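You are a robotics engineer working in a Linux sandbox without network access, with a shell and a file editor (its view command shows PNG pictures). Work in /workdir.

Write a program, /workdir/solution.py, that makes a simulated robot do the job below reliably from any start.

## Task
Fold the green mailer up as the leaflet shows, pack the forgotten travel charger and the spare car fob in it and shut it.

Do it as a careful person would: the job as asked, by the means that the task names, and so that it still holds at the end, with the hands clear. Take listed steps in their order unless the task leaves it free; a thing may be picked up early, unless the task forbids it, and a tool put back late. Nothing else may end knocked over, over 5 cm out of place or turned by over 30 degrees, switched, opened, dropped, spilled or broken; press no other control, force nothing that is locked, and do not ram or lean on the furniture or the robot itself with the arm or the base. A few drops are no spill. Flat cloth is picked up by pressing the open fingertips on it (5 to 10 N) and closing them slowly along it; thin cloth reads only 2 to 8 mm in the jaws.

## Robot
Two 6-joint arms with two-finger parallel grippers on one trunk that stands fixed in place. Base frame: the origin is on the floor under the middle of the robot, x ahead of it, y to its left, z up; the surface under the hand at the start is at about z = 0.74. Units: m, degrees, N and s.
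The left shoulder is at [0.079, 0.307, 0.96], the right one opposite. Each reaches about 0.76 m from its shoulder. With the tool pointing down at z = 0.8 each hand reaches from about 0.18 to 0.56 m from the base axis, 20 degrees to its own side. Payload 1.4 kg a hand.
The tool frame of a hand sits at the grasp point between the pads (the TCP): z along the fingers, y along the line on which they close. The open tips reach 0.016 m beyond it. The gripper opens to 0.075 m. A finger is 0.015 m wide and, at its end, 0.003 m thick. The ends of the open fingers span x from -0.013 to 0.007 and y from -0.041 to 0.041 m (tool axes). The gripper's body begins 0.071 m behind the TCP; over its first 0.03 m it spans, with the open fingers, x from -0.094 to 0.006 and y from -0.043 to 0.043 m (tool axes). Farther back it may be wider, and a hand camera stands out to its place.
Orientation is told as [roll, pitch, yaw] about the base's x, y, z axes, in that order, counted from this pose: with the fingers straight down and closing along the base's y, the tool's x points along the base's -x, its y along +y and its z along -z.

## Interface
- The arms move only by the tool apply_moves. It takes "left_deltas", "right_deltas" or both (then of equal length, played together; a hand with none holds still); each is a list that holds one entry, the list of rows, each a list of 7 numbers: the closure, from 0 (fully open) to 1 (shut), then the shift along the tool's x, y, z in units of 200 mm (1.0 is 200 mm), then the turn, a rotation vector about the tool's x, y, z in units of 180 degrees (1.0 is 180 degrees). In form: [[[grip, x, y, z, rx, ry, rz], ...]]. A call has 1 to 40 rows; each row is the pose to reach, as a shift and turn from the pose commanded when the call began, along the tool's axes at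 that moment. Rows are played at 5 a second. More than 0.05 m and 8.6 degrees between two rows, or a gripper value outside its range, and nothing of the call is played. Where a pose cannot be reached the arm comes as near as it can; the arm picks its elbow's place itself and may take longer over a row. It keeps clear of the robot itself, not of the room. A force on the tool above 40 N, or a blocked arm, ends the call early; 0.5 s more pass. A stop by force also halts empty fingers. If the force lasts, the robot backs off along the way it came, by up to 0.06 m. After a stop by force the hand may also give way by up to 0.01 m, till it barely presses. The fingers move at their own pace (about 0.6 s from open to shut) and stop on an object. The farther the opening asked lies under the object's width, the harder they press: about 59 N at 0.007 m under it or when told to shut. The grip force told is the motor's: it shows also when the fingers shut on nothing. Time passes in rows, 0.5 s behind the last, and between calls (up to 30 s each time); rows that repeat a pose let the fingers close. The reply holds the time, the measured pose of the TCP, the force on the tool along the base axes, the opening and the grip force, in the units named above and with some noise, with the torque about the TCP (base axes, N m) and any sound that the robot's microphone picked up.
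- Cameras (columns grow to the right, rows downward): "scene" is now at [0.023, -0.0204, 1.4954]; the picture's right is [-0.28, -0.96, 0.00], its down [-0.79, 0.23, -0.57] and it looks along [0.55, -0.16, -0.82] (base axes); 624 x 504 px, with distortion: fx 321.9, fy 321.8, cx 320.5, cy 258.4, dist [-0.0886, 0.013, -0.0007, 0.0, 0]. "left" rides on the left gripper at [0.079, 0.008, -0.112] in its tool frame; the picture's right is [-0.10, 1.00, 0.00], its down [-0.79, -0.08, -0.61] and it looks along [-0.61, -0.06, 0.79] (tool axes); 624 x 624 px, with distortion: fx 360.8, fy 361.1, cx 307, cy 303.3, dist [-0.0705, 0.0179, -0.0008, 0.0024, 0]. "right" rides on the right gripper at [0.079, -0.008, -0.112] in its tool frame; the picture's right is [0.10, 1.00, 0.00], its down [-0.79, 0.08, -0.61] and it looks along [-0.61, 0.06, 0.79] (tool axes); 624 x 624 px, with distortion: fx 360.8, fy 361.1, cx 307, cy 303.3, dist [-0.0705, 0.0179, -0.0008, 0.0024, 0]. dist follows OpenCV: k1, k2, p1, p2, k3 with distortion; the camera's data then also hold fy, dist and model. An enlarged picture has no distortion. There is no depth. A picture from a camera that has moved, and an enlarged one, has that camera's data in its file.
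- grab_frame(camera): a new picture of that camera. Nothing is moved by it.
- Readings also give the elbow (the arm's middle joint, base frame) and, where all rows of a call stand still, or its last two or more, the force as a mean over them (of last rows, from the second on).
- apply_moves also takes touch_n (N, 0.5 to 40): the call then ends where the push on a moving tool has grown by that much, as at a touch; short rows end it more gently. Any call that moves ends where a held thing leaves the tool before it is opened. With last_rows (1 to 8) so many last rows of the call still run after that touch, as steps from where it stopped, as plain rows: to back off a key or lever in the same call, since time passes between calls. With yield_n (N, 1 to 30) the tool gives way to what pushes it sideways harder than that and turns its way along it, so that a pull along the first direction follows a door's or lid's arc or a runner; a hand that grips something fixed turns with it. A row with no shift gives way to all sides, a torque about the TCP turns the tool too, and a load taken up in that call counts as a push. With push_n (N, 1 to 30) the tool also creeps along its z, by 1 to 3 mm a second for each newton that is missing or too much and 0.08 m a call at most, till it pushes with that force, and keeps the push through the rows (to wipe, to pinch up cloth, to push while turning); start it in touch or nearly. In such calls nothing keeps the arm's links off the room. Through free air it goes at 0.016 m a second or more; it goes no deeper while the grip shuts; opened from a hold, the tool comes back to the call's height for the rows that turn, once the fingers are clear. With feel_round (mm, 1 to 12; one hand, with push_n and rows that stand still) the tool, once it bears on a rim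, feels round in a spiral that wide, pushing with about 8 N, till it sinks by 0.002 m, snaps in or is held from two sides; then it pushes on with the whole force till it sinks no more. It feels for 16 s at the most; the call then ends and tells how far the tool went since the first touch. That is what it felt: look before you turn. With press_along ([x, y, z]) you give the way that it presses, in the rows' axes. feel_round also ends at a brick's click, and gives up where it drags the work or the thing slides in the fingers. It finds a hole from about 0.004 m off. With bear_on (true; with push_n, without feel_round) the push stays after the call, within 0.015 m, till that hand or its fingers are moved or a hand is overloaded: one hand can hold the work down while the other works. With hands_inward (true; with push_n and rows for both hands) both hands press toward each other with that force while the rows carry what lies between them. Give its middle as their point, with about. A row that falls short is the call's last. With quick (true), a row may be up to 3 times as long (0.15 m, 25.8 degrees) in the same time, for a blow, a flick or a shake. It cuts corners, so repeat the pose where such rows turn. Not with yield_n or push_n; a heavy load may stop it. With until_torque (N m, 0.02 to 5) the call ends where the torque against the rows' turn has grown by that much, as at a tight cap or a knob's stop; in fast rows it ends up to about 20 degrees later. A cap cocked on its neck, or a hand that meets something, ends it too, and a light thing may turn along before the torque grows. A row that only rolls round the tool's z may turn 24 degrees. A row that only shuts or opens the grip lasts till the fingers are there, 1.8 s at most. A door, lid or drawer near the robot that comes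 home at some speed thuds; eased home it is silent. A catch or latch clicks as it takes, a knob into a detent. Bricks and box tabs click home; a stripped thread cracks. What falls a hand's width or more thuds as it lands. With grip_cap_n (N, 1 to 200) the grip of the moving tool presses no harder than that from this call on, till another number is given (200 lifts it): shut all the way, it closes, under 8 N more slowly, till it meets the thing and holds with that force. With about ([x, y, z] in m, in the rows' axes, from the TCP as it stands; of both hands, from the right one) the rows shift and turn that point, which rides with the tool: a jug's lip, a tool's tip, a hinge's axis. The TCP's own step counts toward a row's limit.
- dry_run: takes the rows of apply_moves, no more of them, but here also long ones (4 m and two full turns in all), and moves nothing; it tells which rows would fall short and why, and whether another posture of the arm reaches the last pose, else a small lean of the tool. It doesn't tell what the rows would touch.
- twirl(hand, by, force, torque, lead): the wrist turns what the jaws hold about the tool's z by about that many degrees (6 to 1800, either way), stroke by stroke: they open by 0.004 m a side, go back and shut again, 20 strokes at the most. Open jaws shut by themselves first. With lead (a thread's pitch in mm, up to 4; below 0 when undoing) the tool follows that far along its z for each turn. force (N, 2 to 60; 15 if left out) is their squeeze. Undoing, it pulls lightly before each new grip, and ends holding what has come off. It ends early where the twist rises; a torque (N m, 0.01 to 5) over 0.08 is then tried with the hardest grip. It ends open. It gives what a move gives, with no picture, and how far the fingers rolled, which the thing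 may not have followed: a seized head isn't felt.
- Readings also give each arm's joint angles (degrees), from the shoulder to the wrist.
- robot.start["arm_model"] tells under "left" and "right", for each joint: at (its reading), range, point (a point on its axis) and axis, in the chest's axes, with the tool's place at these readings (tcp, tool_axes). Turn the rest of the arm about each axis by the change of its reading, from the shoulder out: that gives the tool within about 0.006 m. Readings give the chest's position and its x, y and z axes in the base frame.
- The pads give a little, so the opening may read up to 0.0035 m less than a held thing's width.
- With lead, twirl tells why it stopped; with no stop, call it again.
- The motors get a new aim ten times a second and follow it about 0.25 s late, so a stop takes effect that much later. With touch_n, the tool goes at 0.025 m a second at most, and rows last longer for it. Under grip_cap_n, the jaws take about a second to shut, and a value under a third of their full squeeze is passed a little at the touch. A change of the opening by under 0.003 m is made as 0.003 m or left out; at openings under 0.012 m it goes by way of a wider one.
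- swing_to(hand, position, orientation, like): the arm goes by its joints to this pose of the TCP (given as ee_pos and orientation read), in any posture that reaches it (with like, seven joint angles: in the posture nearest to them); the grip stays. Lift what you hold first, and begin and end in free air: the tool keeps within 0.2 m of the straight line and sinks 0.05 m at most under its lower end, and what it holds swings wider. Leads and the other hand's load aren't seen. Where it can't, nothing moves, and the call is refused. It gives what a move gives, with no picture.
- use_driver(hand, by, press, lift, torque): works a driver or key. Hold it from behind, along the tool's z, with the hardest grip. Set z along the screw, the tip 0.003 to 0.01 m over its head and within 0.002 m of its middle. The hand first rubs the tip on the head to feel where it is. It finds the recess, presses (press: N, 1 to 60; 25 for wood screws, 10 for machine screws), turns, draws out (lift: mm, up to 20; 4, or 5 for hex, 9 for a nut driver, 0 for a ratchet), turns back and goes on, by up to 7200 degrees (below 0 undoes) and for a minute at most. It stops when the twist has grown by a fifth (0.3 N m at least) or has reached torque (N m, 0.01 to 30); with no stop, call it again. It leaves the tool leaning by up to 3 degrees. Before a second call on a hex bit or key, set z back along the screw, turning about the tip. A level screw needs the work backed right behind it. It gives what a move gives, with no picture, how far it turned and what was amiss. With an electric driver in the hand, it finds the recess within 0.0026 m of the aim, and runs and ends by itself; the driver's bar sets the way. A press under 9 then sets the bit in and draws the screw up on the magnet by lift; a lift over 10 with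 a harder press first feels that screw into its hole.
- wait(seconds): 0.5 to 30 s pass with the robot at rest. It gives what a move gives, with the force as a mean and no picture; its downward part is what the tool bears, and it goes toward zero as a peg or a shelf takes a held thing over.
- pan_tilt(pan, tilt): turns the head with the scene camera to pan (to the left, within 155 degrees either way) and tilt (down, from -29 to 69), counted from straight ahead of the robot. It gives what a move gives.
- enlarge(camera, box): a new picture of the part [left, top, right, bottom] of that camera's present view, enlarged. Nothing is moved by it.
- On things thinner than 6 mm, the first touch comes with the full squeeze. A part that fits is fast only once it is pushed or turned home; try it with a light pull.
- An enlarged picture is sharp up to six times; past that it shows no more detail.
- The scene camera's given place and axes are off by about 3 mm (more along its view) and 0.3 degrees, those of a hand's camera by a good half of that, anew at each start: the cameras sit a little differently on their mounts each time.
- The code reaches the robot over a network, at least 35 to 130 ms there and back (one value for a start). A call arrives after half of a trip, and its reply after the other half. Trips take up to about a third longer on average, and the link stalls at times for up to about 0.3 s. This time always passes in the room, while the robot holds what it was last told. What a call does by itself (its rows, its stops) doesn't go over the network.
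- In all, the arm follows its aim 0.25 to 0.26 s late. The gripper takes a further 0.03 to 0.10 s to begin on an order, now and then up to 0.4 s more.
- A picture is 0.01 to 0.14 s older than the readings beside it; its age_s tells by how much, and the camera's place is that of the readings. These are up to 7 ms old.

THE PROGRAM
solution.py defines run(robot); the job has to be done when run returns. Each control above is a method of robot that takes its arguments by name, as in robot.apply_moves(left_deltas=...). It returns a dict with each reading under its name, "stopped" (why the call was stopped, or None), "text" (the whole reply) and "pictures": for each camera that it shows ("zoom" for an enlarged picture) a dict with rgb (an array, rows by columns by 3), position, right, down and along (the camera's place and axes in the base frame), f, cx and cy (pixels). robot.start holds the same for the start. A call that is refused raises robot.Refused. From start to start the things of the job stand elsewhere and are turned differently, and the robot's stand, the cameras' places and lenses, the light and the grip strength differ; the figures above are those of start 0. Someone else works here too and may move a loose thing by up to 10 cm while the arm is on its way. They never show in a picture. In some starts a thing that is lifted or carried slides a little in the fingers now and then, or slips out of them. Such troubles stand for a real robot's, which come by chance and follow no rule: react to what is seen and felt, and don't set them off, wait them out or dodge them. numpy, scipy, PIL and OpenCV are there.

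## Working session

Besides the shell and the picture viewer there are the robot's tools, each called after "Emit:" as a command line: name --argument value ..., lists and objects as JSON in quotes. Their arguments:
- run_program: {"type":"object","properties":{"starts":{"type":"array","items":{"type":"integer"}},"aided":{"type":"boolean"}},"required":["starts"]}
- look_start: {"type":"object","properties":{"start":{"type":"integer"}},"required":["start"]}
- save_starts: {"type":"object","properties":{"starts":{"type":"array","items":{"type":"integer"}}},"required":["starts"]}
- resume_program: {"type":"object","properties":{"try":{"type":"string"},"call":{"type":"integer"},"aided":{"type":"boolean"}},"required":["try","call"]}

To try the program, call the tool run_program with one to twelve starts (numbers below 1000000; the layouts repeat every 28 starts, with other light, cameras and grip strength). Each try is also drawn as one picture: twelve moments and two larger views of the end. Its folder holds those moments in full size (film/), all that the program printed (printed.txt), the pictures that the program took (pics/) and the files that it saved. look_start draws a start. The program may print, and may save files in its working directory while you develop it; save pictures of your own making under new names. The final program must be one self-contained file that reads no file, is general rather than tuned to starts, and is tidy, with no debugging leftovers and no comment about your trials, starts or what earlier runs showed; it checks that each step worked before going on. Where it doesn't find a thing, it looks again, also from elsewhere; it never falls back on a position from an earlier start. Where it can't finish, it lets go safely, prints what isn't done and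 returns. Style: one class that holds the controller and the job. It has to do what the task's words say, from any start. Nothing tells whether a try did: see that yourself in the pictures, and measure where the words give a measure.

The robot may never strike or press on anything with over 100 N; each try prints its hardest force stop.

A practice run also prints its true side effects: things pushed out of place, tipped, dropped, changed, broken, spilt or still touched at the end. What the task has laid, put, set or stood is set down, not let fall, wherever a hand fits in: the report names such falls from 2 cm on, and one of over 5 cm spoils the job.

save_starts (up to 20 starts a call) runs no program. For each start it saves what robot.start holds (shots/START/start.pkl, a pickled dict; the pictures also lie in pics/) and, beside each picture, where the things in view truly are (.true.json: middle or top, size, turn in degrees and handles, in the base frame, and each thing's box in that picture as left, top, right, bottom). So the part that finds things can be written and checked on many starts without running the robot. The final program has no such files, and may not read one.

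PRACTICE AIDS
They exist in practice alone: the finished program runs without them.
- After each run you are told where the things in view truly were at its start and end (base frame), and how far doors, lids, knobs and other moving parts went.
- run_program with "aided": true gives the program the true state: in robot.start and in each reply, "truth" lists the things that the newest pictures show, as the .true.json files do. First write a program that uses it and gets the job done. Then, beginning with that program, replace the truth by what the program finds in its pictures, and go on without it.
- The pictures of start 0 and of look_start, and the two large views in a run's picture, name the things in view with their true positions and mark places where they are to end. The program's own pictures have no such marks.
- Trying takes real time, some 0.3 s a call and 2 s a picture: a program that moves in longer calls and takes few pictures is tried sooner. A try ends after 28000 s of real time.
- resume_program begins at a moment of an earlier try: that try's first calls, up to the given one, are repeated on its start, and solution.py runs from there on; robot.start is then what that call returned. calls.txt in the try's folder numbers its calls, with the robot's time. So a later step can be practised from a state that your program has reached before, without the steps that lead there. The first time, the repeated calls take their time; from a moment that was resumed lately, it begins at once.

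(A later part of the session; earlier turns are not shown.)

```bash
cd /workdir; cat src/a_head.py; cat src/b_arms.py
```

```text
"""Fold the green mailer, pack the travel charger and the car fob in it and shut it.

Lengths are in mm, angles in degrees and forces in N. Paths are given in the mailer's frame (u to
its right, v toward the lid, z up from the table). Each is written for the right hand and is
mirrored when the left hand runs it.
"""
from collections import namedtuple

import cv2
import numpy as np
from scipy.ndimage import map_coordinates
from scipy.optimize import least_squares
from scipy.spatial.transform import Rotation

HANDS = ("left", "right")
OTHER = {"left": "right", "right": "left"}
SIDE = {"left": -1, "right": 1}
U, V, UP = np.eye(3)
TABLE = 740.0
AHEAD = {"x": 0.0, "y": 0.0, "yaw": -90.0}  # the frame of a mailer that faces the robot from its foot

TIP = 16.0  # the fingertips lie this far beyond the TCP
OPEN = 75.0
FULL_GRIP = 200
JOINTS = [0, 1, 3, 4, 5, 6]  # the entries of a joint reading that belong to real joints
STIFFNESS = 1000 * np.array([75, 75, 70, 10.5, 11, 10])  # of these joints, in N mm per radian

CARD = 3.0
HALF_WIDTH, HALF_DEPTH, WALL, RIM, LID, TUCK = 96.2, 57.5, 67.1, 6.9, 111.7, 59.7
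ITEMS = {"charger": (50, 42, 20), "fob": (74, 36, 17)}

# A waypoint: `point` of the tool is to be `at` a place and to push there with `force`.
Way = namedtuple("Way", "at axes gap point force", defaults=(0.0, (0, 0, TIP), (0, 0, 0)))


def vec(*values):
    return np.array(values, float)


def unit(vector):
    return vector / np.maximum(np.linalg.norm(vector, axis=-1, keepdims=True), 1e-9)


def wrap(angle):
    return (angle + 180) % 360 - 180


def heading(angle):
    return vec(np.cos(np.radians(angle)), np.sin(np.radians(angle)), 0)


def bearing(vector):
    return np.degrees(np.arctan2(vector[1], vector[0]))


def spin(axis, angle=1.0):
    """The matrix that turns about `axis` by `angle` times the axis' length."""
    return cv2.Rodrigues(np.radians(angle) * np.asarray(axis, float))[0]


def turn_of(matrix):
    return np.degrees(Rotation.from_matrix(matrix).as_rotvec())


def tool(camera, lean=0.0, tilt=0.0, toward=0.0):
    """Fingers down with the camera on bearing `camera`; the hand leans toward the camera by
    `lean` and then toward the bearing `toward` by `tilt`."""
    upright = np.column_stack([heading(camera), heading(camera - 90), -UP])
    return spin(heading(toward + 90), tilt) @ spin(heading(camera + 90), lean) @ upright


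def shifted(way, *offset):
    """The waypoint moved by an offset and without its push."""
    return way._replace(at=way.at + vec(*offset), force=(0, 0, 0))


def backed(way, distance):
    """The waypoint drawn back along the fingers."""
    return shifted(way, *(-distance * way.axes[:, 2]))


def turned(way, matrix, centre):
    return way._replace(at=matrix @ (way.at - vec(*centre)) + centre, axes=matrix @ way.axes)


def mirrored(way):
    world, hand = vec(-1, 1, 1), vec(1, -1, 1)
    return Way(world * way.at, world[:, None] * way.axes * hand, way.gap, hand * way.point,
               world * way.force)


def cut_pattern():
    """The mailer's panels: name -> (parent, point on the crease, direction away from it, outline)."""
    def both(half):
        return half + [(-u, v) for u, v in half[::-1]]

    panels = {
        "base": (None, None, None, both([(96.2, -57.5), (96.2, 57.5)])),
        "front": ("base", -57.5 * V, -V, both([(93, -124.5), (93, -57.5)])),
        "back": ("base", 57.5 * V, V, both([(93, 57.5), (93, 124.6)])),
        "lid": ("back", 124.6 * V, V, both([(84.8, 124.6), (84.8, 236.3)])),
        "tuck": ("lid", 236.3 * V, V, both([(80, 236.3), (80, 276), (77, 286), (70, 293), (60, 296)])),
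    }
    ear = [(93, 60.5), (142.5, 60.5), (145.8, 64), (145.8, 107.5), (121, 121), (93, 122.5)]
    flaps = {
        "front ear": ("front", [(u, -v) for u, v in ear[::-1]]),
        "back ear": ("back", ear),
        "wing": ("lid", [(84.8, 126.5), (95, 127.5), (105, 132), (115, 139.5), (125, 150), (134, 161),
                         (142.3, 173.5), (142.3, 208.5), (84.8, 228.5)]),
        "outer": ("base", [(96.2, -58.5), (163.3, -58.5), (163.3, 58.5), (96.2, 58.5)]),
        "rim": ("{} outer", [(163.3, -54.7), (170.2, -54.7), (170.2, 54.7), (163.3, 54.7)]),
        "inner": ("{} rim", [(170.2, -54.7), (234.5, -51.5), (234.5, 51.5), (170.2, 54.7)]),
    }
    for hand, sign in SIDE.items():
        for name, (parent, outline) in flaps.items():
            panels[f"{hand} {name}"] = (parent.format(hand), sign * outline[0][0] * U, sign * U,
                                        [(sign * u, v) for u, v in outline[::sign]])
    return {name: (*panel[:3], np.array([(u, v, 0.0) for u, v in panel[3]]))
            for name, panel in panels.items()}


PANELS = cut_pattern()
CREASES = [name for name in PANELS if name != "base"]
CAMERA_SHIFT, CAMERA_TURN = ("dx", "dy", "dz"), ("rx", "ry", "rz")
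REST = Way(vec(490, 290, 200), tool(-90))


class MailerJob:
    """The two-arm controller, the eyes and the steps of the job."""

    def __init__(self, robot):
        self.robot = robot
        self.reading = robot.start
        self.arms = {hand: self.arm_model(robot.start, hand) for hand in HANDS}
        self.command = {hand: (*self.read_pose(hand), OPEN) for hand in HANDS}
        self.posture = {hand: self.arms[hand]["at"] for hand in HANDS}
        self.errors = {hand: np.zeros(15) for hand in HANDS}  # joints, stand, camera shift and turn
        self.sightings = {hand: [] for hand in HANDS}
        self.holds = {}  # hand -> (what it pinches, the waypoint of the pinch)
        self.clicks = 0
        self.wood = {}
        self.marks = self.edge_marks()
        grid = np.meshgrid(np.arange(100, 900, 4.0), np.arange(-720, 720, 4.0), indexing="ij")
        self.cells = np.dstack([*grid, np.full_like(grid[0], TABLE)])
        self.overview = self.room = self.front_edge = self.back_limit = None
        self.mailer = self.goal = None
        self.support = {}
        self.items = {}
        self.latched = set()

    # ------------------------------------------------------------------ arms

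    def call(self, name, **arguments):
        try:
            reply = getattr(self.robot, name)(**arguments)
        except self.robot.Refused as refusal:
            raise RuntimeError(f"{name} was refused: {refusal}") from None
        if "left_ee_pos" in reply:
            self.reading = reply
        for line in reply.get("text", "").splitlines():
            if line.startswith("heard"):
                self.clicks += line.count("click")
        return reply

    @staticmethod
    def arm_model(start, hand):
        model = start["arm_model"][hand]
        chest_axes, chest = np.array(start["chest axes"]), vec(*start["chest position"])
        limits = np.array(model["range"], float)[JOINTS]
        limits[2, 1] -= 7  # a fully folded elbow brings the forearm onto the upper arm
        return {
            "at": np.array(model["at"])[JOINTS],
            "limits": limits,
            "points": 1000 * (np.array(model["point"])[JOINTS] @ chest_axes + chest),
            "axes": unit(np.array(model["axis"])[JOINTS] @ chest_axes),
            "tcp": 1000 * (model["tcp"] @ chest_axes + chest),
            "tool": Rotation.from_matrix((model["tool_axes"] @ chest_axes).T).as_matrix(),
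        }

    def forward(self, hand, joints):
        """The TCP, the tool's axes and the Jacobian (per radian) at these joint angles."""
        arm = self.arms[hand]
        turn, shift, points, axes = np.eye(3), np.zeros(3), [], []
        for point, axis, change in zip(arm["points"], arm["axes"], joints - arm["at"]):
            points.append(turn @ point + shift)
            axes.append(turn @ axis)
            step = spin(axis, change)
            shift, turn = shift + turn @ (point - step @ point), turn @ step
        tcp = turn @ arm["tcp"] + shift
        return tcp, turn @ arm["tool"], np.hstack([np.cross(axes, tcp - np.array(points)), axes]).T

    def inverse(self, hand, tcp, axes):
        """Joint angles for a pose, and how many degrees they keep from their limits (below 0: out of reach)."""
        weights = vec(1, 1, 1, 200, 200, 200)
        limits = self.arms[hand]["limits"]
        for joints in (self.posture[hand], vec(0, 30, 85, 40, 90, 0)):
            for _ in range(40):
                reached, reached_axes, jacobian = self.forward(hand, joints)
                miss = weights * np.r_[tcp - reached, np.radians(turn_of(axes @ reached_axes.T))]
                if np.linalg.norm(miss) < 0.02:
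                    break
                jacobian = weights[:, None] * jacobian
                step = np.degrees(np.linalg.solve(jacobian.T @ jacobian + 10 * np.eye(6), jacobian.T @ miss))
                joints = joints + step * min(1, 20 / np.abs(step).max())
            margin = min((joints - limits[:, 0]).min(), (limits[:, 1] - joints).min())
            if np.linalg.norm(miss) < 1 and margin > -10:
                return joints, margin
        return joints, -99

    def read_pose(self, hand):
        axes = Rotation.from_euler("xyz", self.reading[f"{hand}_orientation"], degrees=True).as_matrix()
        return 1000 * vec(*self.reading[f"{hand}_ee_pos"]), axes * (-1, 1, -1)

    def read_joints(self, hand):
        return self.inverse(hand, *self.read_pose(hand))[0]

    def width(self, hand):
        return 1000 * self.reading[f"{hand}_grip_width"]

    def site(self):
        """The mailer's frame, turned by quarter turns so that v points away from the robot."""
        return dict(self.mailer, yaw=(self.mailer["yaw"] + 45) % 90 - 135)

    def placed(self, hand, way, frame=None):
        """A waypoint of a frame (the site's if none is given), told in the frame AHEAD."""
        frame = frame or self.site()
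        turn = spin(UP, SIDE[hand] * wrap(frame["yaw"] + 90))
        return way._replace(at=turn @ way.at + (-SIDE[hand] * frame["y"], frame["x"], 0),
                            axes=turn @ way.axes, force=turn @ way.force)

    def plan(self, hand, way):
        """The joint angles to ask for so that the soft arm truly gets to a waypoint of the frame AHEAD
        and pushes as told there, and their margin to the limits."""
        way, to_base = mirrored(way) if hand == "left" else way, spin(UP, -90)
        axes, force = to_base @ way.axes, to_base @ way.force
        lever, errors = axes @ way.point, self.errors[hand]
        joints, margin = self.inverse(hand, to_base @ way.at + TABLE * UP - lever - errors[6:9], axes)
        torques = self.forward(hand, joints)[2].T @ np.r_[force, np.cross(lever, force)]
        joints = joints - errors[:6] + np.degrees(torques / STIFFNESS)
        limits = self.arms[hand]["limits"]
        return joints, margin if margin == -99 else min((joints - limits[:, 0]).min(),
                                                        (limits[:, 1] - joints).min())

    def where(self, hand, point=(0, 0, TIP), frame=None):
        """The waypoint at which the hand truly is."""
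        errors, to_ahead = self.errors[hand], spin(UP, 90)
        tcp, axes, _ = self.forward(hand, self.read_joints(hand) + errors[:6])
        point = vec(*point) * (1, SIDE[hand], 1)
        way = Way(to_ahead @ (tcp + errors[6:9] + axes @ point - TABLE * UP), to_ahead @ axes,
                  self.command[hand][2], point)
        way = mirrored(way) if hand == "left" else way
        origin = self.placed(hand, Way(np.zeros(3), np.eye(3)), frame)
        return way._replace(at=(way.at - origin.at) @ origin.axes, axes=origin.axes.T @ way.axes)

    def move(self, paths, speed=180, frame=None, squeeze=FULL_GRIP, glide=False):
        """Runs the hands' paths together, waypoint for waypoint. The jaws go to each waypoint's gap at
        once, or on the way there with `glide`."""
        goals = {}
        for hand, path in paths.items():
            goals[hand] = []
            for way in path + path[-1:] * (max(map(len, paths.values())) - len(path)):
                joints, margin = self.plan(hand, self.placed(hand, way, frame))
                if margin < 0:
                    raise RuntimeError(f"the {hand} hand cannot reach a place on its path")
                self.posture[hand] = joints
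                goals[hand].append((*self.forward(hand, joints)[:2], way.gap))
        self.play(goals, speed, squeeze, glide)

    def play(self, goals, speed, squeeze=FULL_GRIP, glide=False):
        """Cuts the way through commanded poses (TCP, axes, gap) into rows and plays them."""
        rows = {hand: [self.command[hand]] for hand in goals}
        for leg in zip(*goals.values()):
            starts = [rows[hand][-1] for hand in goals]
            turns = [turn_of(start[1].T @ goal[1]) for start, goal in zip(starts, leg)]
            count = int(np.ceil(max(1, *(np.linalg.norm(turn) / 8 for turn in turns),
                                    *(5 * np.linalg.norm(goal[0] - start[0]) / speed
                                      for start, goal in zip(starts, leg)))))
            for hand, start, goal, turn in zip(goals, starts, leg, turns):
                rows[hand] += [(start[0] + share * (goal[0] - start[0]), start[1] @ spin(turn, share),
                                start[2] + (share if glide else 1) * (goal[2] - start[2]))
                               for share in np.arange(1, count + 1) / count]
        for first in range(1, len(next(iter(rows.values()))), 40):
            arguments = {}
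            for hand in goals:
                origin, axes, _ = self.command[hand]
                part = rows[hand][first:first + 40]
                arguments[f"{hand}_deltas"] = [[
                    np.r_[np.clip(1 - gap / OPEN, 0, 1), (tcp - origin) @ axes / 200,
                          turn_of(axes.T @ turn) / 180].tolist() for tcp, turn, gap in part]]
            reply = self.call("apply_moves", grip_cap_n=squeeze, **arguments)
            cut_short = reply["stopped"] or ("out of reach" in reply["text"] and "a pose was out of reach")
            for hand in goals:
                last = rows[hand][first:first + 40][-1]
                self.command[hand] = (*self.read_pose(hand), last[2]) if cut_short else last
            if cut_short:
                raise RuntimeError(f"a move was cut short: {cut_short}")

    def wait(self, seconds):
        self.call("wait", seconds=seconds)

    def feel_table(self, hand, way):
        """Takes the height at which a fingertip bears on the table as that waypoint's true height."""
        self.errors[hand][8] -= np.clip(self.where(hand, way.point).at[2] - way.at[2], -6, 6)

    def stand_by(self, *hands, camera=0):
        """Brings hands that are in free air beside the mailer, out of the camera's way."""
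        way = Way(vec(270, 375, 175), tool(camera, 30 + camera / 4.5))
        self.move({hand: [way] for hand in hands or HANDS}, 230, AHEAD)

    def rest(self):
        """Brings both hands from free air to the sides, so that the whole table is in view."""
        self.move(dict.fromkeys(HANDS, [REST]), 230, AHEAD)

    def settle(self, hand):
        """Swings a hand to its rest, which also makes the commanded pose known exactly."""
        joints = self.posture[hand] = self.plan(hand, REST)[0]
        tcp, axes, _ = self.forward(hand, joints)
        orientation = Rotation.from_matrix(axes * (-1, 1, -1)).as_euler("xyz", degrees=True)
        self.call("swing_to", hand=hand, position=(tcp / 1000).tolist(), orientation=orientation.tolist(),
                  like=np.insert(joints, 2, 0).tolist())
        self.command[hand] = (tcp, axes, self.command[hand][2])

    def withdraw(self):
        """Lets go and takes both hands, from wherever they are, back to their rest."""
        self.holds = {}
        for hand in HANDS:
            tcp, axes = self.read_pose(hand)
            holding = self.command[hand][2] < self.width(hand) - 1
            gap = min(OPEN, self.width(hand) + 25) if holding else self.width(hand)
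            back = tcp - 70 * axes[:, 2]
            high = vec(min(back[0], 430), back[1], max(back[2], TABLE + (275 if abs(back[1]) < 190 else 130)))
            aside = vec(high[0], -SIDE[hand] * max(280, -SIDE[hand] * high[1]), high[2])
            legs = [[(tcp, axes, self.command[hand][2])] * 2 + [(tcp, axes, gap)] * 3 + [(back, axes, gap)],
                    [(high, axes, gap)], [(aside, axes, gap)]]
            for leg in legs if abs(tcp[1]) < 440 or tcp[2] < TABLE + 150 else []:
                try:
                    self.play({hand: leg}, 150)
                except RuntimeError as trouble:
                    print(f"while drawing back, {trouble}")
            self.settle(hand)

    # ------------------------------------------------------------------ calibration

    def true_camera(self, hand, errors, joints, mount):
        """Place and axes (as rows) of a hand's camera, given its nominal mount in the tool's frame."""
        tcp, axes, _ = self.forward(hand, joints + errors[:6])
        return (tcp + errors[6:9] + axes @ (mount[0] + errors[9:12]),
                mount[1] @ (axes @ spin(errors[12:])).T)

    def hand_view(self, hand):
        """A picture of a hand's camera with the place that it truly has, as far as that is known."""
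        picture = self.call("grab_frame", camera=hand)["pictures"][hand]
        tcp, axes = self.read_pose(hand)
        joints = self.read_joints(hand)
        mount = ((1000 * vec(*picture["position"]) - tcp) @ axes,
                 np.array([picture["right"], picture["down"], picture["along"]]) @ axes)
        place, rows = self.true_camera(hand, self.errors[hand], joints, mount)
        picture = dict(picture, position=place / 1000, right=rows[0], down=rows[1], along=rows[2])
        return dict(self.take_view(hand, picture), joints=joints, mount=mount)

    def sight_blank(self, hand):
        """Works out from the flat mailer where a hand's camera is, and notes that."""
        view = self.hand_view(hand)
        state = {**self.mailer, **dict.fromkeys(CAMERA_SHIFT + CAMERA_TURN, 0.0)}
        if len(self.sightings[hand]) < 3:
            state = self.scan(view, state, {**dict.fromkeys(CAMERA_TURN, (-10, 10)),
                                            **dict.fromkeys(CAMERA_SHIFT, (-25, 25))})
        spread = {**dict.fromkeys(CAMERA_SHIFT, 20), **dict.fromkeys(CAMERA_TURN, 6)}
        for _ in range(2):
            state, covariance, support = self.refine(view, state, spread)
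        if sum(support.values()) > 60:
            seen = self.adjusted(view, state)
            noise = covariance + np.diag(np.repeat([1.2, 0.3], 3) ** 2)
            self.sightings[hand].append((view["joints"], view["mount"], seen["place"], seen["axes"],
                                         np.linalg.inv(np.linalg.cholesky(noise))))

    def fit_errors(self, hand):
        """Fits the arm's errors to all sightings. Returns each sighting's misfit in units of its noise."""
        spread = np.repeat([2.0, 2.0, 6.0, 1.5, 0.2], 3)

        def misses(scaled):
            parts = []
            for joints, mount, place, axes, weight in self.sightings[hand]:
                model_place, model_axes = self.true_camera(hand, scaled * spread, joints, mount)
                parts.append(weight @ np.r_[place - model_place, turn_of(axes.T @ model_axes)])
            return np.concatenate(parts + [scaled])

        fit = least_squares(misses, self.errors[hand] / spread, loss="soft_l1", f_scale=2)
        self.errors[hand] = fit.x * spread
        return np.sqrt(np.mean(fit.fun[:-15].reshape(-1, 6) ** 2, axis=1))

    def calibrate(self, poses):
        """Shows the flat mailer to both hand cameras from these poses and learns the arms' errors."""
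        frame = dict(AHEAD, y=np.clip(self.mailer["y"], -90, 50))
        for u, v, z, *attitude in poses:
            self.move(dict.fromkeys(HANDS, [Way(vec(u, v, z), tool(*attitude))] * 3), 230, frame)
            for hand in HANDS:
                self.sight_blank(hand)
                if self.sightings[hand]:
                    self.fit_errors(hand)
        for hand in HANDS:
            if self.sightings[hand]:
                misfit = self.fit_errors(hand)
                self.sightings[hand] = [s for s, m in zip(self.sightings[hand], misfit) if m < 2.5]
            if len(self.sightings[hand]) < 4:
                raise RuntimeError(f"the {hand} hand's camera did not make out the mailer")
            self.fit_errors(hand)
```

```bash
cd /workdir; cat src/c_eyes.py
```

```text
    # ------------------------------------------------------------------ pictures

    def take_view(self, camera, picture):
        """A picture with its camera's data in mm and with maps of where it is green or wood-coloured."""
        rgb = cv2.GaussianBlur(picture["rgb"].astype(np.float32), (0, 0), 0.7) + 4
        red, green, blue = rgb[..., 0], rgb[..., 1], rgb[..., 2]
        rival = np.maximum(red, 0.95 * blue)
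        view = {
            "rgb": rgb,
            "place": 1000 * vec(*picture["position"]),
            "axes": np.array([picture["right"], picture["down"], picture["along"]], float),
            "focal": vec(picture["f"], picture.get("fy", picture["f"])),
            "centre": vec(picture["cx"], picture["cy"]),
            "dist": vec(*picture.get("dist", [0] * 5)),
            "green": np.clip(((green - rival) / (green + rival) - 0.02) / 0.13, 0, 1),
        }
        if camera != "scene" or camera not in self.wood:
            grid = np.array([(x, y, TABLE) for x in range(340, 640, 10) for y in range(-450, 450, 10)])
            pixels = self.project(view, grid)
            colours = self.sample(rgb, pixels)[self.sample(view["green"], pixels, 1) < 0.3]
            if len(colours) > 50:
                bright = colours[:, 0] > 0.6 * np.percentile(colours[:, 0], 80)
                self.wood[camera] = np.median(colours[bright], axis=0)
        wood = view["wood"] = self.wood.get(camera, np.median(rgb, axis=(0, 1)))
        warmth = (red - blue) / (red + blue) > 0.5 * (wood[0] - wood[2]) / (wood[0] + wood[2])
        view["warm"] = (warmth & (red > 0.45 * wood[0]) & (view["green"] < 0.5)).astype(np.float32)
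        return view

    def grab(self, camera="scene"):
        return self.take_view(camera, self.call("grab_frame", camera=camera)["pictures"][camera])

    def enlarge(self, points):
        """An enlarged scene picture that holds these points."""
        pixels = self.project(self.overview, points)
        size = vec(*self.overview["green"].shape[::-1])
        half = size / 2 * np.clip((np.ptp(pixels, axis=0) / size).max(), 0.17, 1)
        middle = np.clip((pixels.min(axis=0) + pixels.max(axis=0)) / 2, half, size - half)
        box = [int(edge) for edge in (*(middle - half), *(middle + half))]
        return self.take_view("scene", self.call("enlarge", camera="scene", box=box)["pictures"]["zoom"])

    @staticmethod
    def project(view, points):
        """The pixels at which points of the base frame show."""
        local = (points - view["place"]) @ view["axes"].T
        flat = np.clip(local[..., :2] / np.maximum(local[..., 2:], 1.0), -2, 2)
        x, y = flat[..., 0], flat[..., 1]
        k1, k2, p1, p2, k3 = view["dist"]
        r2 = np.minimum(x * x + y * y, 2.5)
        scale = 1 + r2 * (k1 + r2 * (k2 + r2 * k3))
        bent = np.stack([x * scale + 2 * p1 * x * y + p2 * (r2 + 2 * x * x),
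                         y * scale + p1 * (r2 + 2 * y * y) + 2 * p2 * x * y], axis=-1)
        return view["centre"] + view["focal"] * bent

    @staticmethod
    def sample(image, pixels, outside=0.0):
        def read(plane):
            return map_coordinates(plane, [pixels[..., 1], pixels[..., 0]], order=1, cval=outside)

        if image.ndim == 2:
            return read(image)
        return np.stack([read(image[..., k]) for k in range(3)], axis=-1)

    @staticmethod
    def adjusted(view, state):
        """The view with its camera shifted and turned as the state says."""
        if CAMERA_SHIFT[0] not in state:
            return view
        return dict(view, place=view["place"] + [state[key] for key in CAMERA_SHIFT],
                    axes=spin([state[key] for key in CAMERA_TURN]).T @ view["axes"])

    # ------------------------------------------------------------------ seeing the mailer

    @staticmethod
    def edge_marks():
        """Points along every panel's outline: panel, place, outward direction and whether it is cut."""
        marks = []
        for index, (name, (_, crease, away, outline)) in enumerate(PANELS.items()):
            creases = [panel[1:3] for panel in PANELS.values() if panel[0] == name]
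            creases += [(crease, away)] * (crease is not None)
            for start, end in zip(outline, np.roll(outline, -1, axis=0)):
                outward = np.cross(unit(end - start), UP)
                cut = not any(abs((start - point) @ way) + abs((end - point) @ way) < 1
                              for point, way in creases)
                count = max(1, int(np.linalg.norm(end - start) / 5))
                for share in (np.arange(count) + 0.5) / count:
                    point = start + share * (end - start)
                    if not (name == "front" and cut and abs(point[0]) < 13):
                        marks.append((index, point, outward, cut))
        return tuple(np.array(column) for column in zip(*marks))

    @staticmethod
    def panel_frames(state):
        """Each panel's turn and origin in the base frame."""
        frames = {"base": (spin(UP, state["yaw"]), vec(state["x"], state["y"], TABLE + CARD / 2))}
        for name in CREASES:
            parent, crease, away, _ = PANELS[name]
            fold = spin((away[1], -away[0], 0), state[name])
            axes, origin = frames[parent]
            frames[name] = (axes @ fold, axes @ (crease - fold @ crease) + origin)
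        return frames

    def outlines(self, state):
        return [PANELS[name][3] @ axes.T + origin
                for name, (axes, origin) in self.panel_frames(state).items()]

    def telling_marks(self, state, eye):
        """The marks at which the green should be seen to end, their places on the panels' faces,
        and which of them are cut edges that show in front of other panels."""
        panel, point, outward, cut = self.marks
        frames = list(self.panel_frames(state).values())
        axes = np.array([frame[0] for frame in frames])[panel]
        places = np.einsum("nij,nj->ni", axes, point) + np.array([frame[1] for frame in frames])[panel]
        sight = np.einsum("nji,nj->ni", axes, unit(eye - places))
        along = np.cross(UP, outward)
        across = unit(np.cross(along, sight))
        across *= np.sign(np.sum(across * outward, axis=1))[:, None]
        beside = places + 1.6 * np.einsum("nij,nj->ni", axes, across)
        distance = np.linalg.norm(beside - eye, axis=1)
        covered, hidden = np.zeros((2, len(panel)), bool)
        for (turn, origin), (*_, outline) in zip(frames, PANELS.values()):
            start, rays = (eye - origin) @ turn, unit(beside - eye) @ turn
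            reach = -start[2] / np.where(np.abs(rays[:, 2]) < 1e-6, 1e-6, rays[:, 2])
            normals = np.cross(np.roll(outline, -1, axis=0) - outline, UP)
            hit = ((start + reach[:, None] * rays) @ normals.T <= np.sum(outline * normals, axis=1)).all(1)
            covered |= hit
            hidden |= hit & (reach < distance)
        inset = cut & covered & ~hidden & (np.sum(sight * outward, axis=1) > 0.4)
        face = np.where(cut[:, None], UP * np.sign(sight[:, 2:]), across) * CARD / 2
        chosen = np.flatnonzero(~covered | inset)
        return chosen, (point + face)[chosen], across[chosen], inset[chosen]

    def mark_pixels(self, view, state, chosen, points):
        frames = list(self.panel_frames(state).values())
        panel = self.marks[0][chosen]
        axes = np.array([frame[0] for frame in frames])[panel]
        origins = np.array([frame[1] for frame in frames])[panel]
        return self.project(self.adjusted(view, state), np.einsum("nij,nj->ni", axes, points) + origins)

    def silhouette(self, view, state):
        mask = np.zeros(view["green"].shape, np.uint8)
        for outline in self.outlines(state):
            rim = np.linspace(outline, np.roll(outline, -1, axis=0), 3, endpoint=False)
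            pixels = self.project(self.adjusted(view, state), rim.transpose(1, 0, 2).reshape(-1, 3))
            cv2.fillPoly(mask, [np.round(8 * pixels).astype(np.int32)], 1, shift=3)
        return mask

    def likeness(self, view, state, with_edges):
        """How much of the picture's green the mailer explains in this state, less the wood it covers."""
        if "evidence" not in view:
            view["evidence"] = 1.15 * view["green"] - 0.85 * view["warm"] - 0.15
        score = float(view["evidence"][self.silhouette(view, state) > 0].sum())
        if with_edges:
            chosen, points, across, inset = self.telling_marks(state, view["place"])
            pixels = self.mark_pixels(view, state, chosen[inset], (points + across)[inset])
            pixels_per_mm = view["focal"][0] / (view["place"][2] - TABLE)
            score += 30 * pixels_per_mm ** 2 * (0.2 - self.sample(view["evidence"], pixels)).clip(-0.3).sum()
        return score

    def scan(self, view, state, ranges):
        """Tries each named value through its range in turn and keeps what looks most alike."""
        state = dict(state)
        for _ in range(2 if len(ranges) > 1 else 1):
            for key, (low, high) in ranges.items():
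                values = np.linspace(low, high, 41)
                scores = [self.likeness(view, {**state, key: value}, key in CREASES) for value in values]
                state[key] = values[np.argmax(scores - 1e-3 * np.abs(values - state[key]))]
        return state

    def find_edges(self, view, state, reach):
        """Looks to both sides of each telling mark for the place where the green ends."""
        chosen, points, across, _ = self.telling_marks(state, self.adjusted(view, state)["place"])
        pixels = self.mark_pixels(view, state, chosen, points)
        along = np.cross(UP, self.marks[2][chosen])
        tangent = unit(self.mark_pixels(view, state, chosen, points + along) - pixels)
        normal = tangent[:, ::-1] * (1, -1)
        outward = self.mark_pixels(view, state, chosen, points + across) - pixels
        normal *= np.sign(np.sum(normal * outward, axis=1))[:, None]
        steps = np.arange(-reach - 3, reach + 3.1, 0.5)
        line = pixels[:, None] + steps[:, None] * normal[:, None]
        green, warm = self.sample(view["green"], line, np.nan), self.sample(view["warm"], line)
        drop = np.nan_to_num(green[:, 3:-9] - green[:, 9:-3]) * (warm[:, 8:-4] + warm[:, 11:-1] > 0.5)
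        steps = steps[6:-6]
        best = np.argmax(drop * np.exp(-0.5 * (steps / reach) ** 2), axis=1)
        weight = drop.clip(0) * (np.abs(steps - steps[best, None]) < 2.6)
        offset = weight @ steps / (weight.sum(axis=1) + 1e-9)
        found = drop[np.arange(len(best)), best] > 0.5
        return chosen[found], points[found], (pixels + offset[:, None] * normal)[found], normal[found]

    def refine(self, view, state, spread):
        """Fits the values named in `spread` to the picture's edges. Returns the state, its covariance
        and the number of matched marks on each panel."""
        keys, sigma = list(spread), vec(*spread.values())
        start = vec(*(state[key] for key in keys))
        change = np.zeros(len(keys))
        for reach in (14, 14, 8, 8, 5, 3, 3):
            state = {**state, **dict(zip(keys, start + change))}
            chosen, points, edges, normal = self.find_edges(view, state, reach)

            def misses(trial):
                return np.sum((edges - self.mark_pixels(view, trial, chosen, points)) * normal, axis=1)

            miss = misses(state)
            slopes = np.array([(miss - misses({**state, key: state[key] + 0.1})) / 0.1 for key in keys]).T
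            step = np.zeros(len(keys))
            for _ in range(4):
                weight = 0.25 / (1 + ((miss - slopes @ step) / (reach / 4)) ** 2)
                covariance = np.linalg.inv(slopes.T * weight @ slopes + np.diag(sigma ** -2))
                step = covariance @ (slopes.T * weight @ miss - change / sigma ** 2)
            change += step
        matched = self.marks[0][chosen[np.abs(miss - slopes @ step) < 1.5]]
        support = dict(zip(PANELS, np.bincount(matched, minlength=len(PANELS))))
        return {**state, **dict(zip(keys, start + change))}, covariance, support

    # ------------------------------------------------------------------ seeing the table

    def table_map(self, view, image, height):
        """An image as seen from above at a height over the table, 4 mm to a cell."""
        return self.sample(image, self.project(view, self.cells + height * UP))

    def find_blank(self, view):
        """A rough state of the flat mailer from the largest green patch on the table, or None."""
        green = (self.table_map(view, view["green"], CARD) > 0.5).astype(np.uint8)
        green = cv2.morphologyEx(green, cv2.MORPH_CLOSE, np.ones((3, 3)))
        count, labels, stats, _ = cv2.connectedComponentsWithStats(green)
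        if count < 2 or stats[1:, 4].max() * 16 < 50000:
            return None
        middle = self.cells[labels == 1 + np.argmax(stats[1:, 4])].mean(axis=0)
        flat = dict.fromkeys(CREASES, 0.0)
        trials = [dict(flat, yaw=yaw, **dict(zip("xy", middle - 49 * heading(yaw + 90))))
                  for yaw in range(-180, 180, 5)]
        state = max(trials, key=lambda trial: self.likeness(view, trial, False))
        return self.scan(view, state, {key: (state[key] - span, state[key] + span)
                                       for key, span in (("x", 50), ("y", 50), ("yaw", 15))})

    def read_table(self, view):
        """Notes how far each cell is from anything but bare table or mailer, the table's front edge
        and the foot of whatever stands at the back."""
        colour = self.table_map(view, view["rgb"], 0) / view["wood"]
        tint = np.abs(np.log((colour[..., 2] + 1e-3) / (colour[..., 0] + 1e-3)))
        bare = (tint < 0.13) & (colour[..., 0] > 0.62)
        other = (~bare & (self.table_map(view, view["green"], 0) < 0.5)).astype(np.uint8)
        other = cv2.morphologyEx(other, cv2.MORPH_OPEN, np.ones((3, 3)))
        _, labels, stats, _ = cv2.connectedComponentsWithStats(other)
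        other[stats[labels, 4] * 16 < 9000] = 0
        self.room = 4 * cv2.distanceTransform(1 - other, cv2.DIST_L2, 5)
        xs, middle = self.cells[:, 0, 0], other[:, np.abs(self.cells[0, :, 1]) < 360].mean(axis=1)
        self.front_edge = xs[(xs < 400) & (middle > 0.4)].max(initial=xs[0])
        self.back_limit = xs[(xs > 560) & (middle > 0.12)].min(initial=xs[-1])

    @staticmethod
    def item_pixels(view, name):
        """Where the picture is white like the charger or black like the fob."""
        colour = view["rgb"] / view["wood"]
        if name == "charger":
            wood_tint = np.log(view["wood"][0] / view["wood"][2])
            mask = (np.log(colour[..., 2] / colour[..., 0]) > 0.42 * wood_tint) & (colour[..., 2] > 0.9)
        else:
            mask = colour[..., :2].max(axis=-1) < 0.5
        return (mask & (view["green"] < 0.5)).astype(np.float32)

    def item_candidates(self, view, name):
        """Middles of the patches that have the item's colour and about its size, the likeliest first."""
        length, width, height = ITEMS[name]
        mask = (self.table_map(view, self.item_pixels(view, name), height / 2) > 0.5).astype(np.uint8)
        mask = cv2.morphologyEx(cv2.morphologyEx(mask, cv2.MORPH_CLOSE, np.ones((2, 2))),
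                                cv2.MORPH_OPEN, np.ones((4, 4)))
        ground = self.table_map(view, np.maximum(view["warm"], view["green"]), height / 2)
        count, labels, stats, _ = cv2.connectedComponentsWithStats(mask)
        found = []
        for label in range(1, count):
            size = stats[label, 4] * 16 / (length * width)
            patch = (labels == label).astype(np.uint8)
            ring = cv2.dilate(patch, np.ones((11, 11))) > cv2.dilate(patch, np.ones((5, 5)))
            if 0.4 < size < 2.2 and ground[ring].mean() > 0.65:
                found.append((abs(np.log(size / 1.2)) - ground[ring].mean(), *self.cells[patch > 0].mean(0)))
        return [vec(*entry[1:]) for entry in sorted(found)]

    def fit_item(self, view, name, middle):
        """Fits the item's block to the picture near a place: x, y, yaw and how well it matches (0 to 1)."""
        length, width, height = ITEMS[name]
        outline = [(a * (length / 2 - c), b * (width / 2 - 4 + c)) for a in (-1, 1) for b in (-1, 1)
                   for c in (0, 4)]
        corners = np.array([(u, v, z) for u, v in outline for z in (2, height - 1)])
        near = np.zeros(view["green"].shape, np.uint8)
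        around = middle + np.array([60 * heading(angle) + 10 * UP for angle in range(0, 360, 20)])
        cv2.fillPoly(near, [self.project(view, around).astype(np.int32)], 1)
        seen = cv2.morphologyEx(self.item_pixels(view, name), cv2.MORPH_CLOSE, np.ones((7, 7))) * near
        seen = cv2.morphologyEx(seen, cv2.MORPH_OPEN, np.ones((7, 7))) > 0

        def match(pose):
            block = corners @ spin(UP, pose[2]).T + (pose[0], pose[1], TABLE)
            mask = np.zeros_like(near)
            hull = cv2.convexHull(np.round(8 * self.project(view, block)).astype(np.int32))
            cv2.fillConvexPoly(mask, hull, 1, shift=3)
            return np.count_nonzero(mask & seen) / max(np.count_nonzero(mask | seen), 1)

        pose = vec(middle[0], middle[1], 0)
        for spans in ((12, 12, 90), (6, 6, 90), (3, 3, 12)):
            for axis, span in enumerate(spans):
                pose = max(pose + np.outer(np.linspace(-span, span, 25), np.eye(3)[axis]), key=match)
        return (*pose, match(pose))
```

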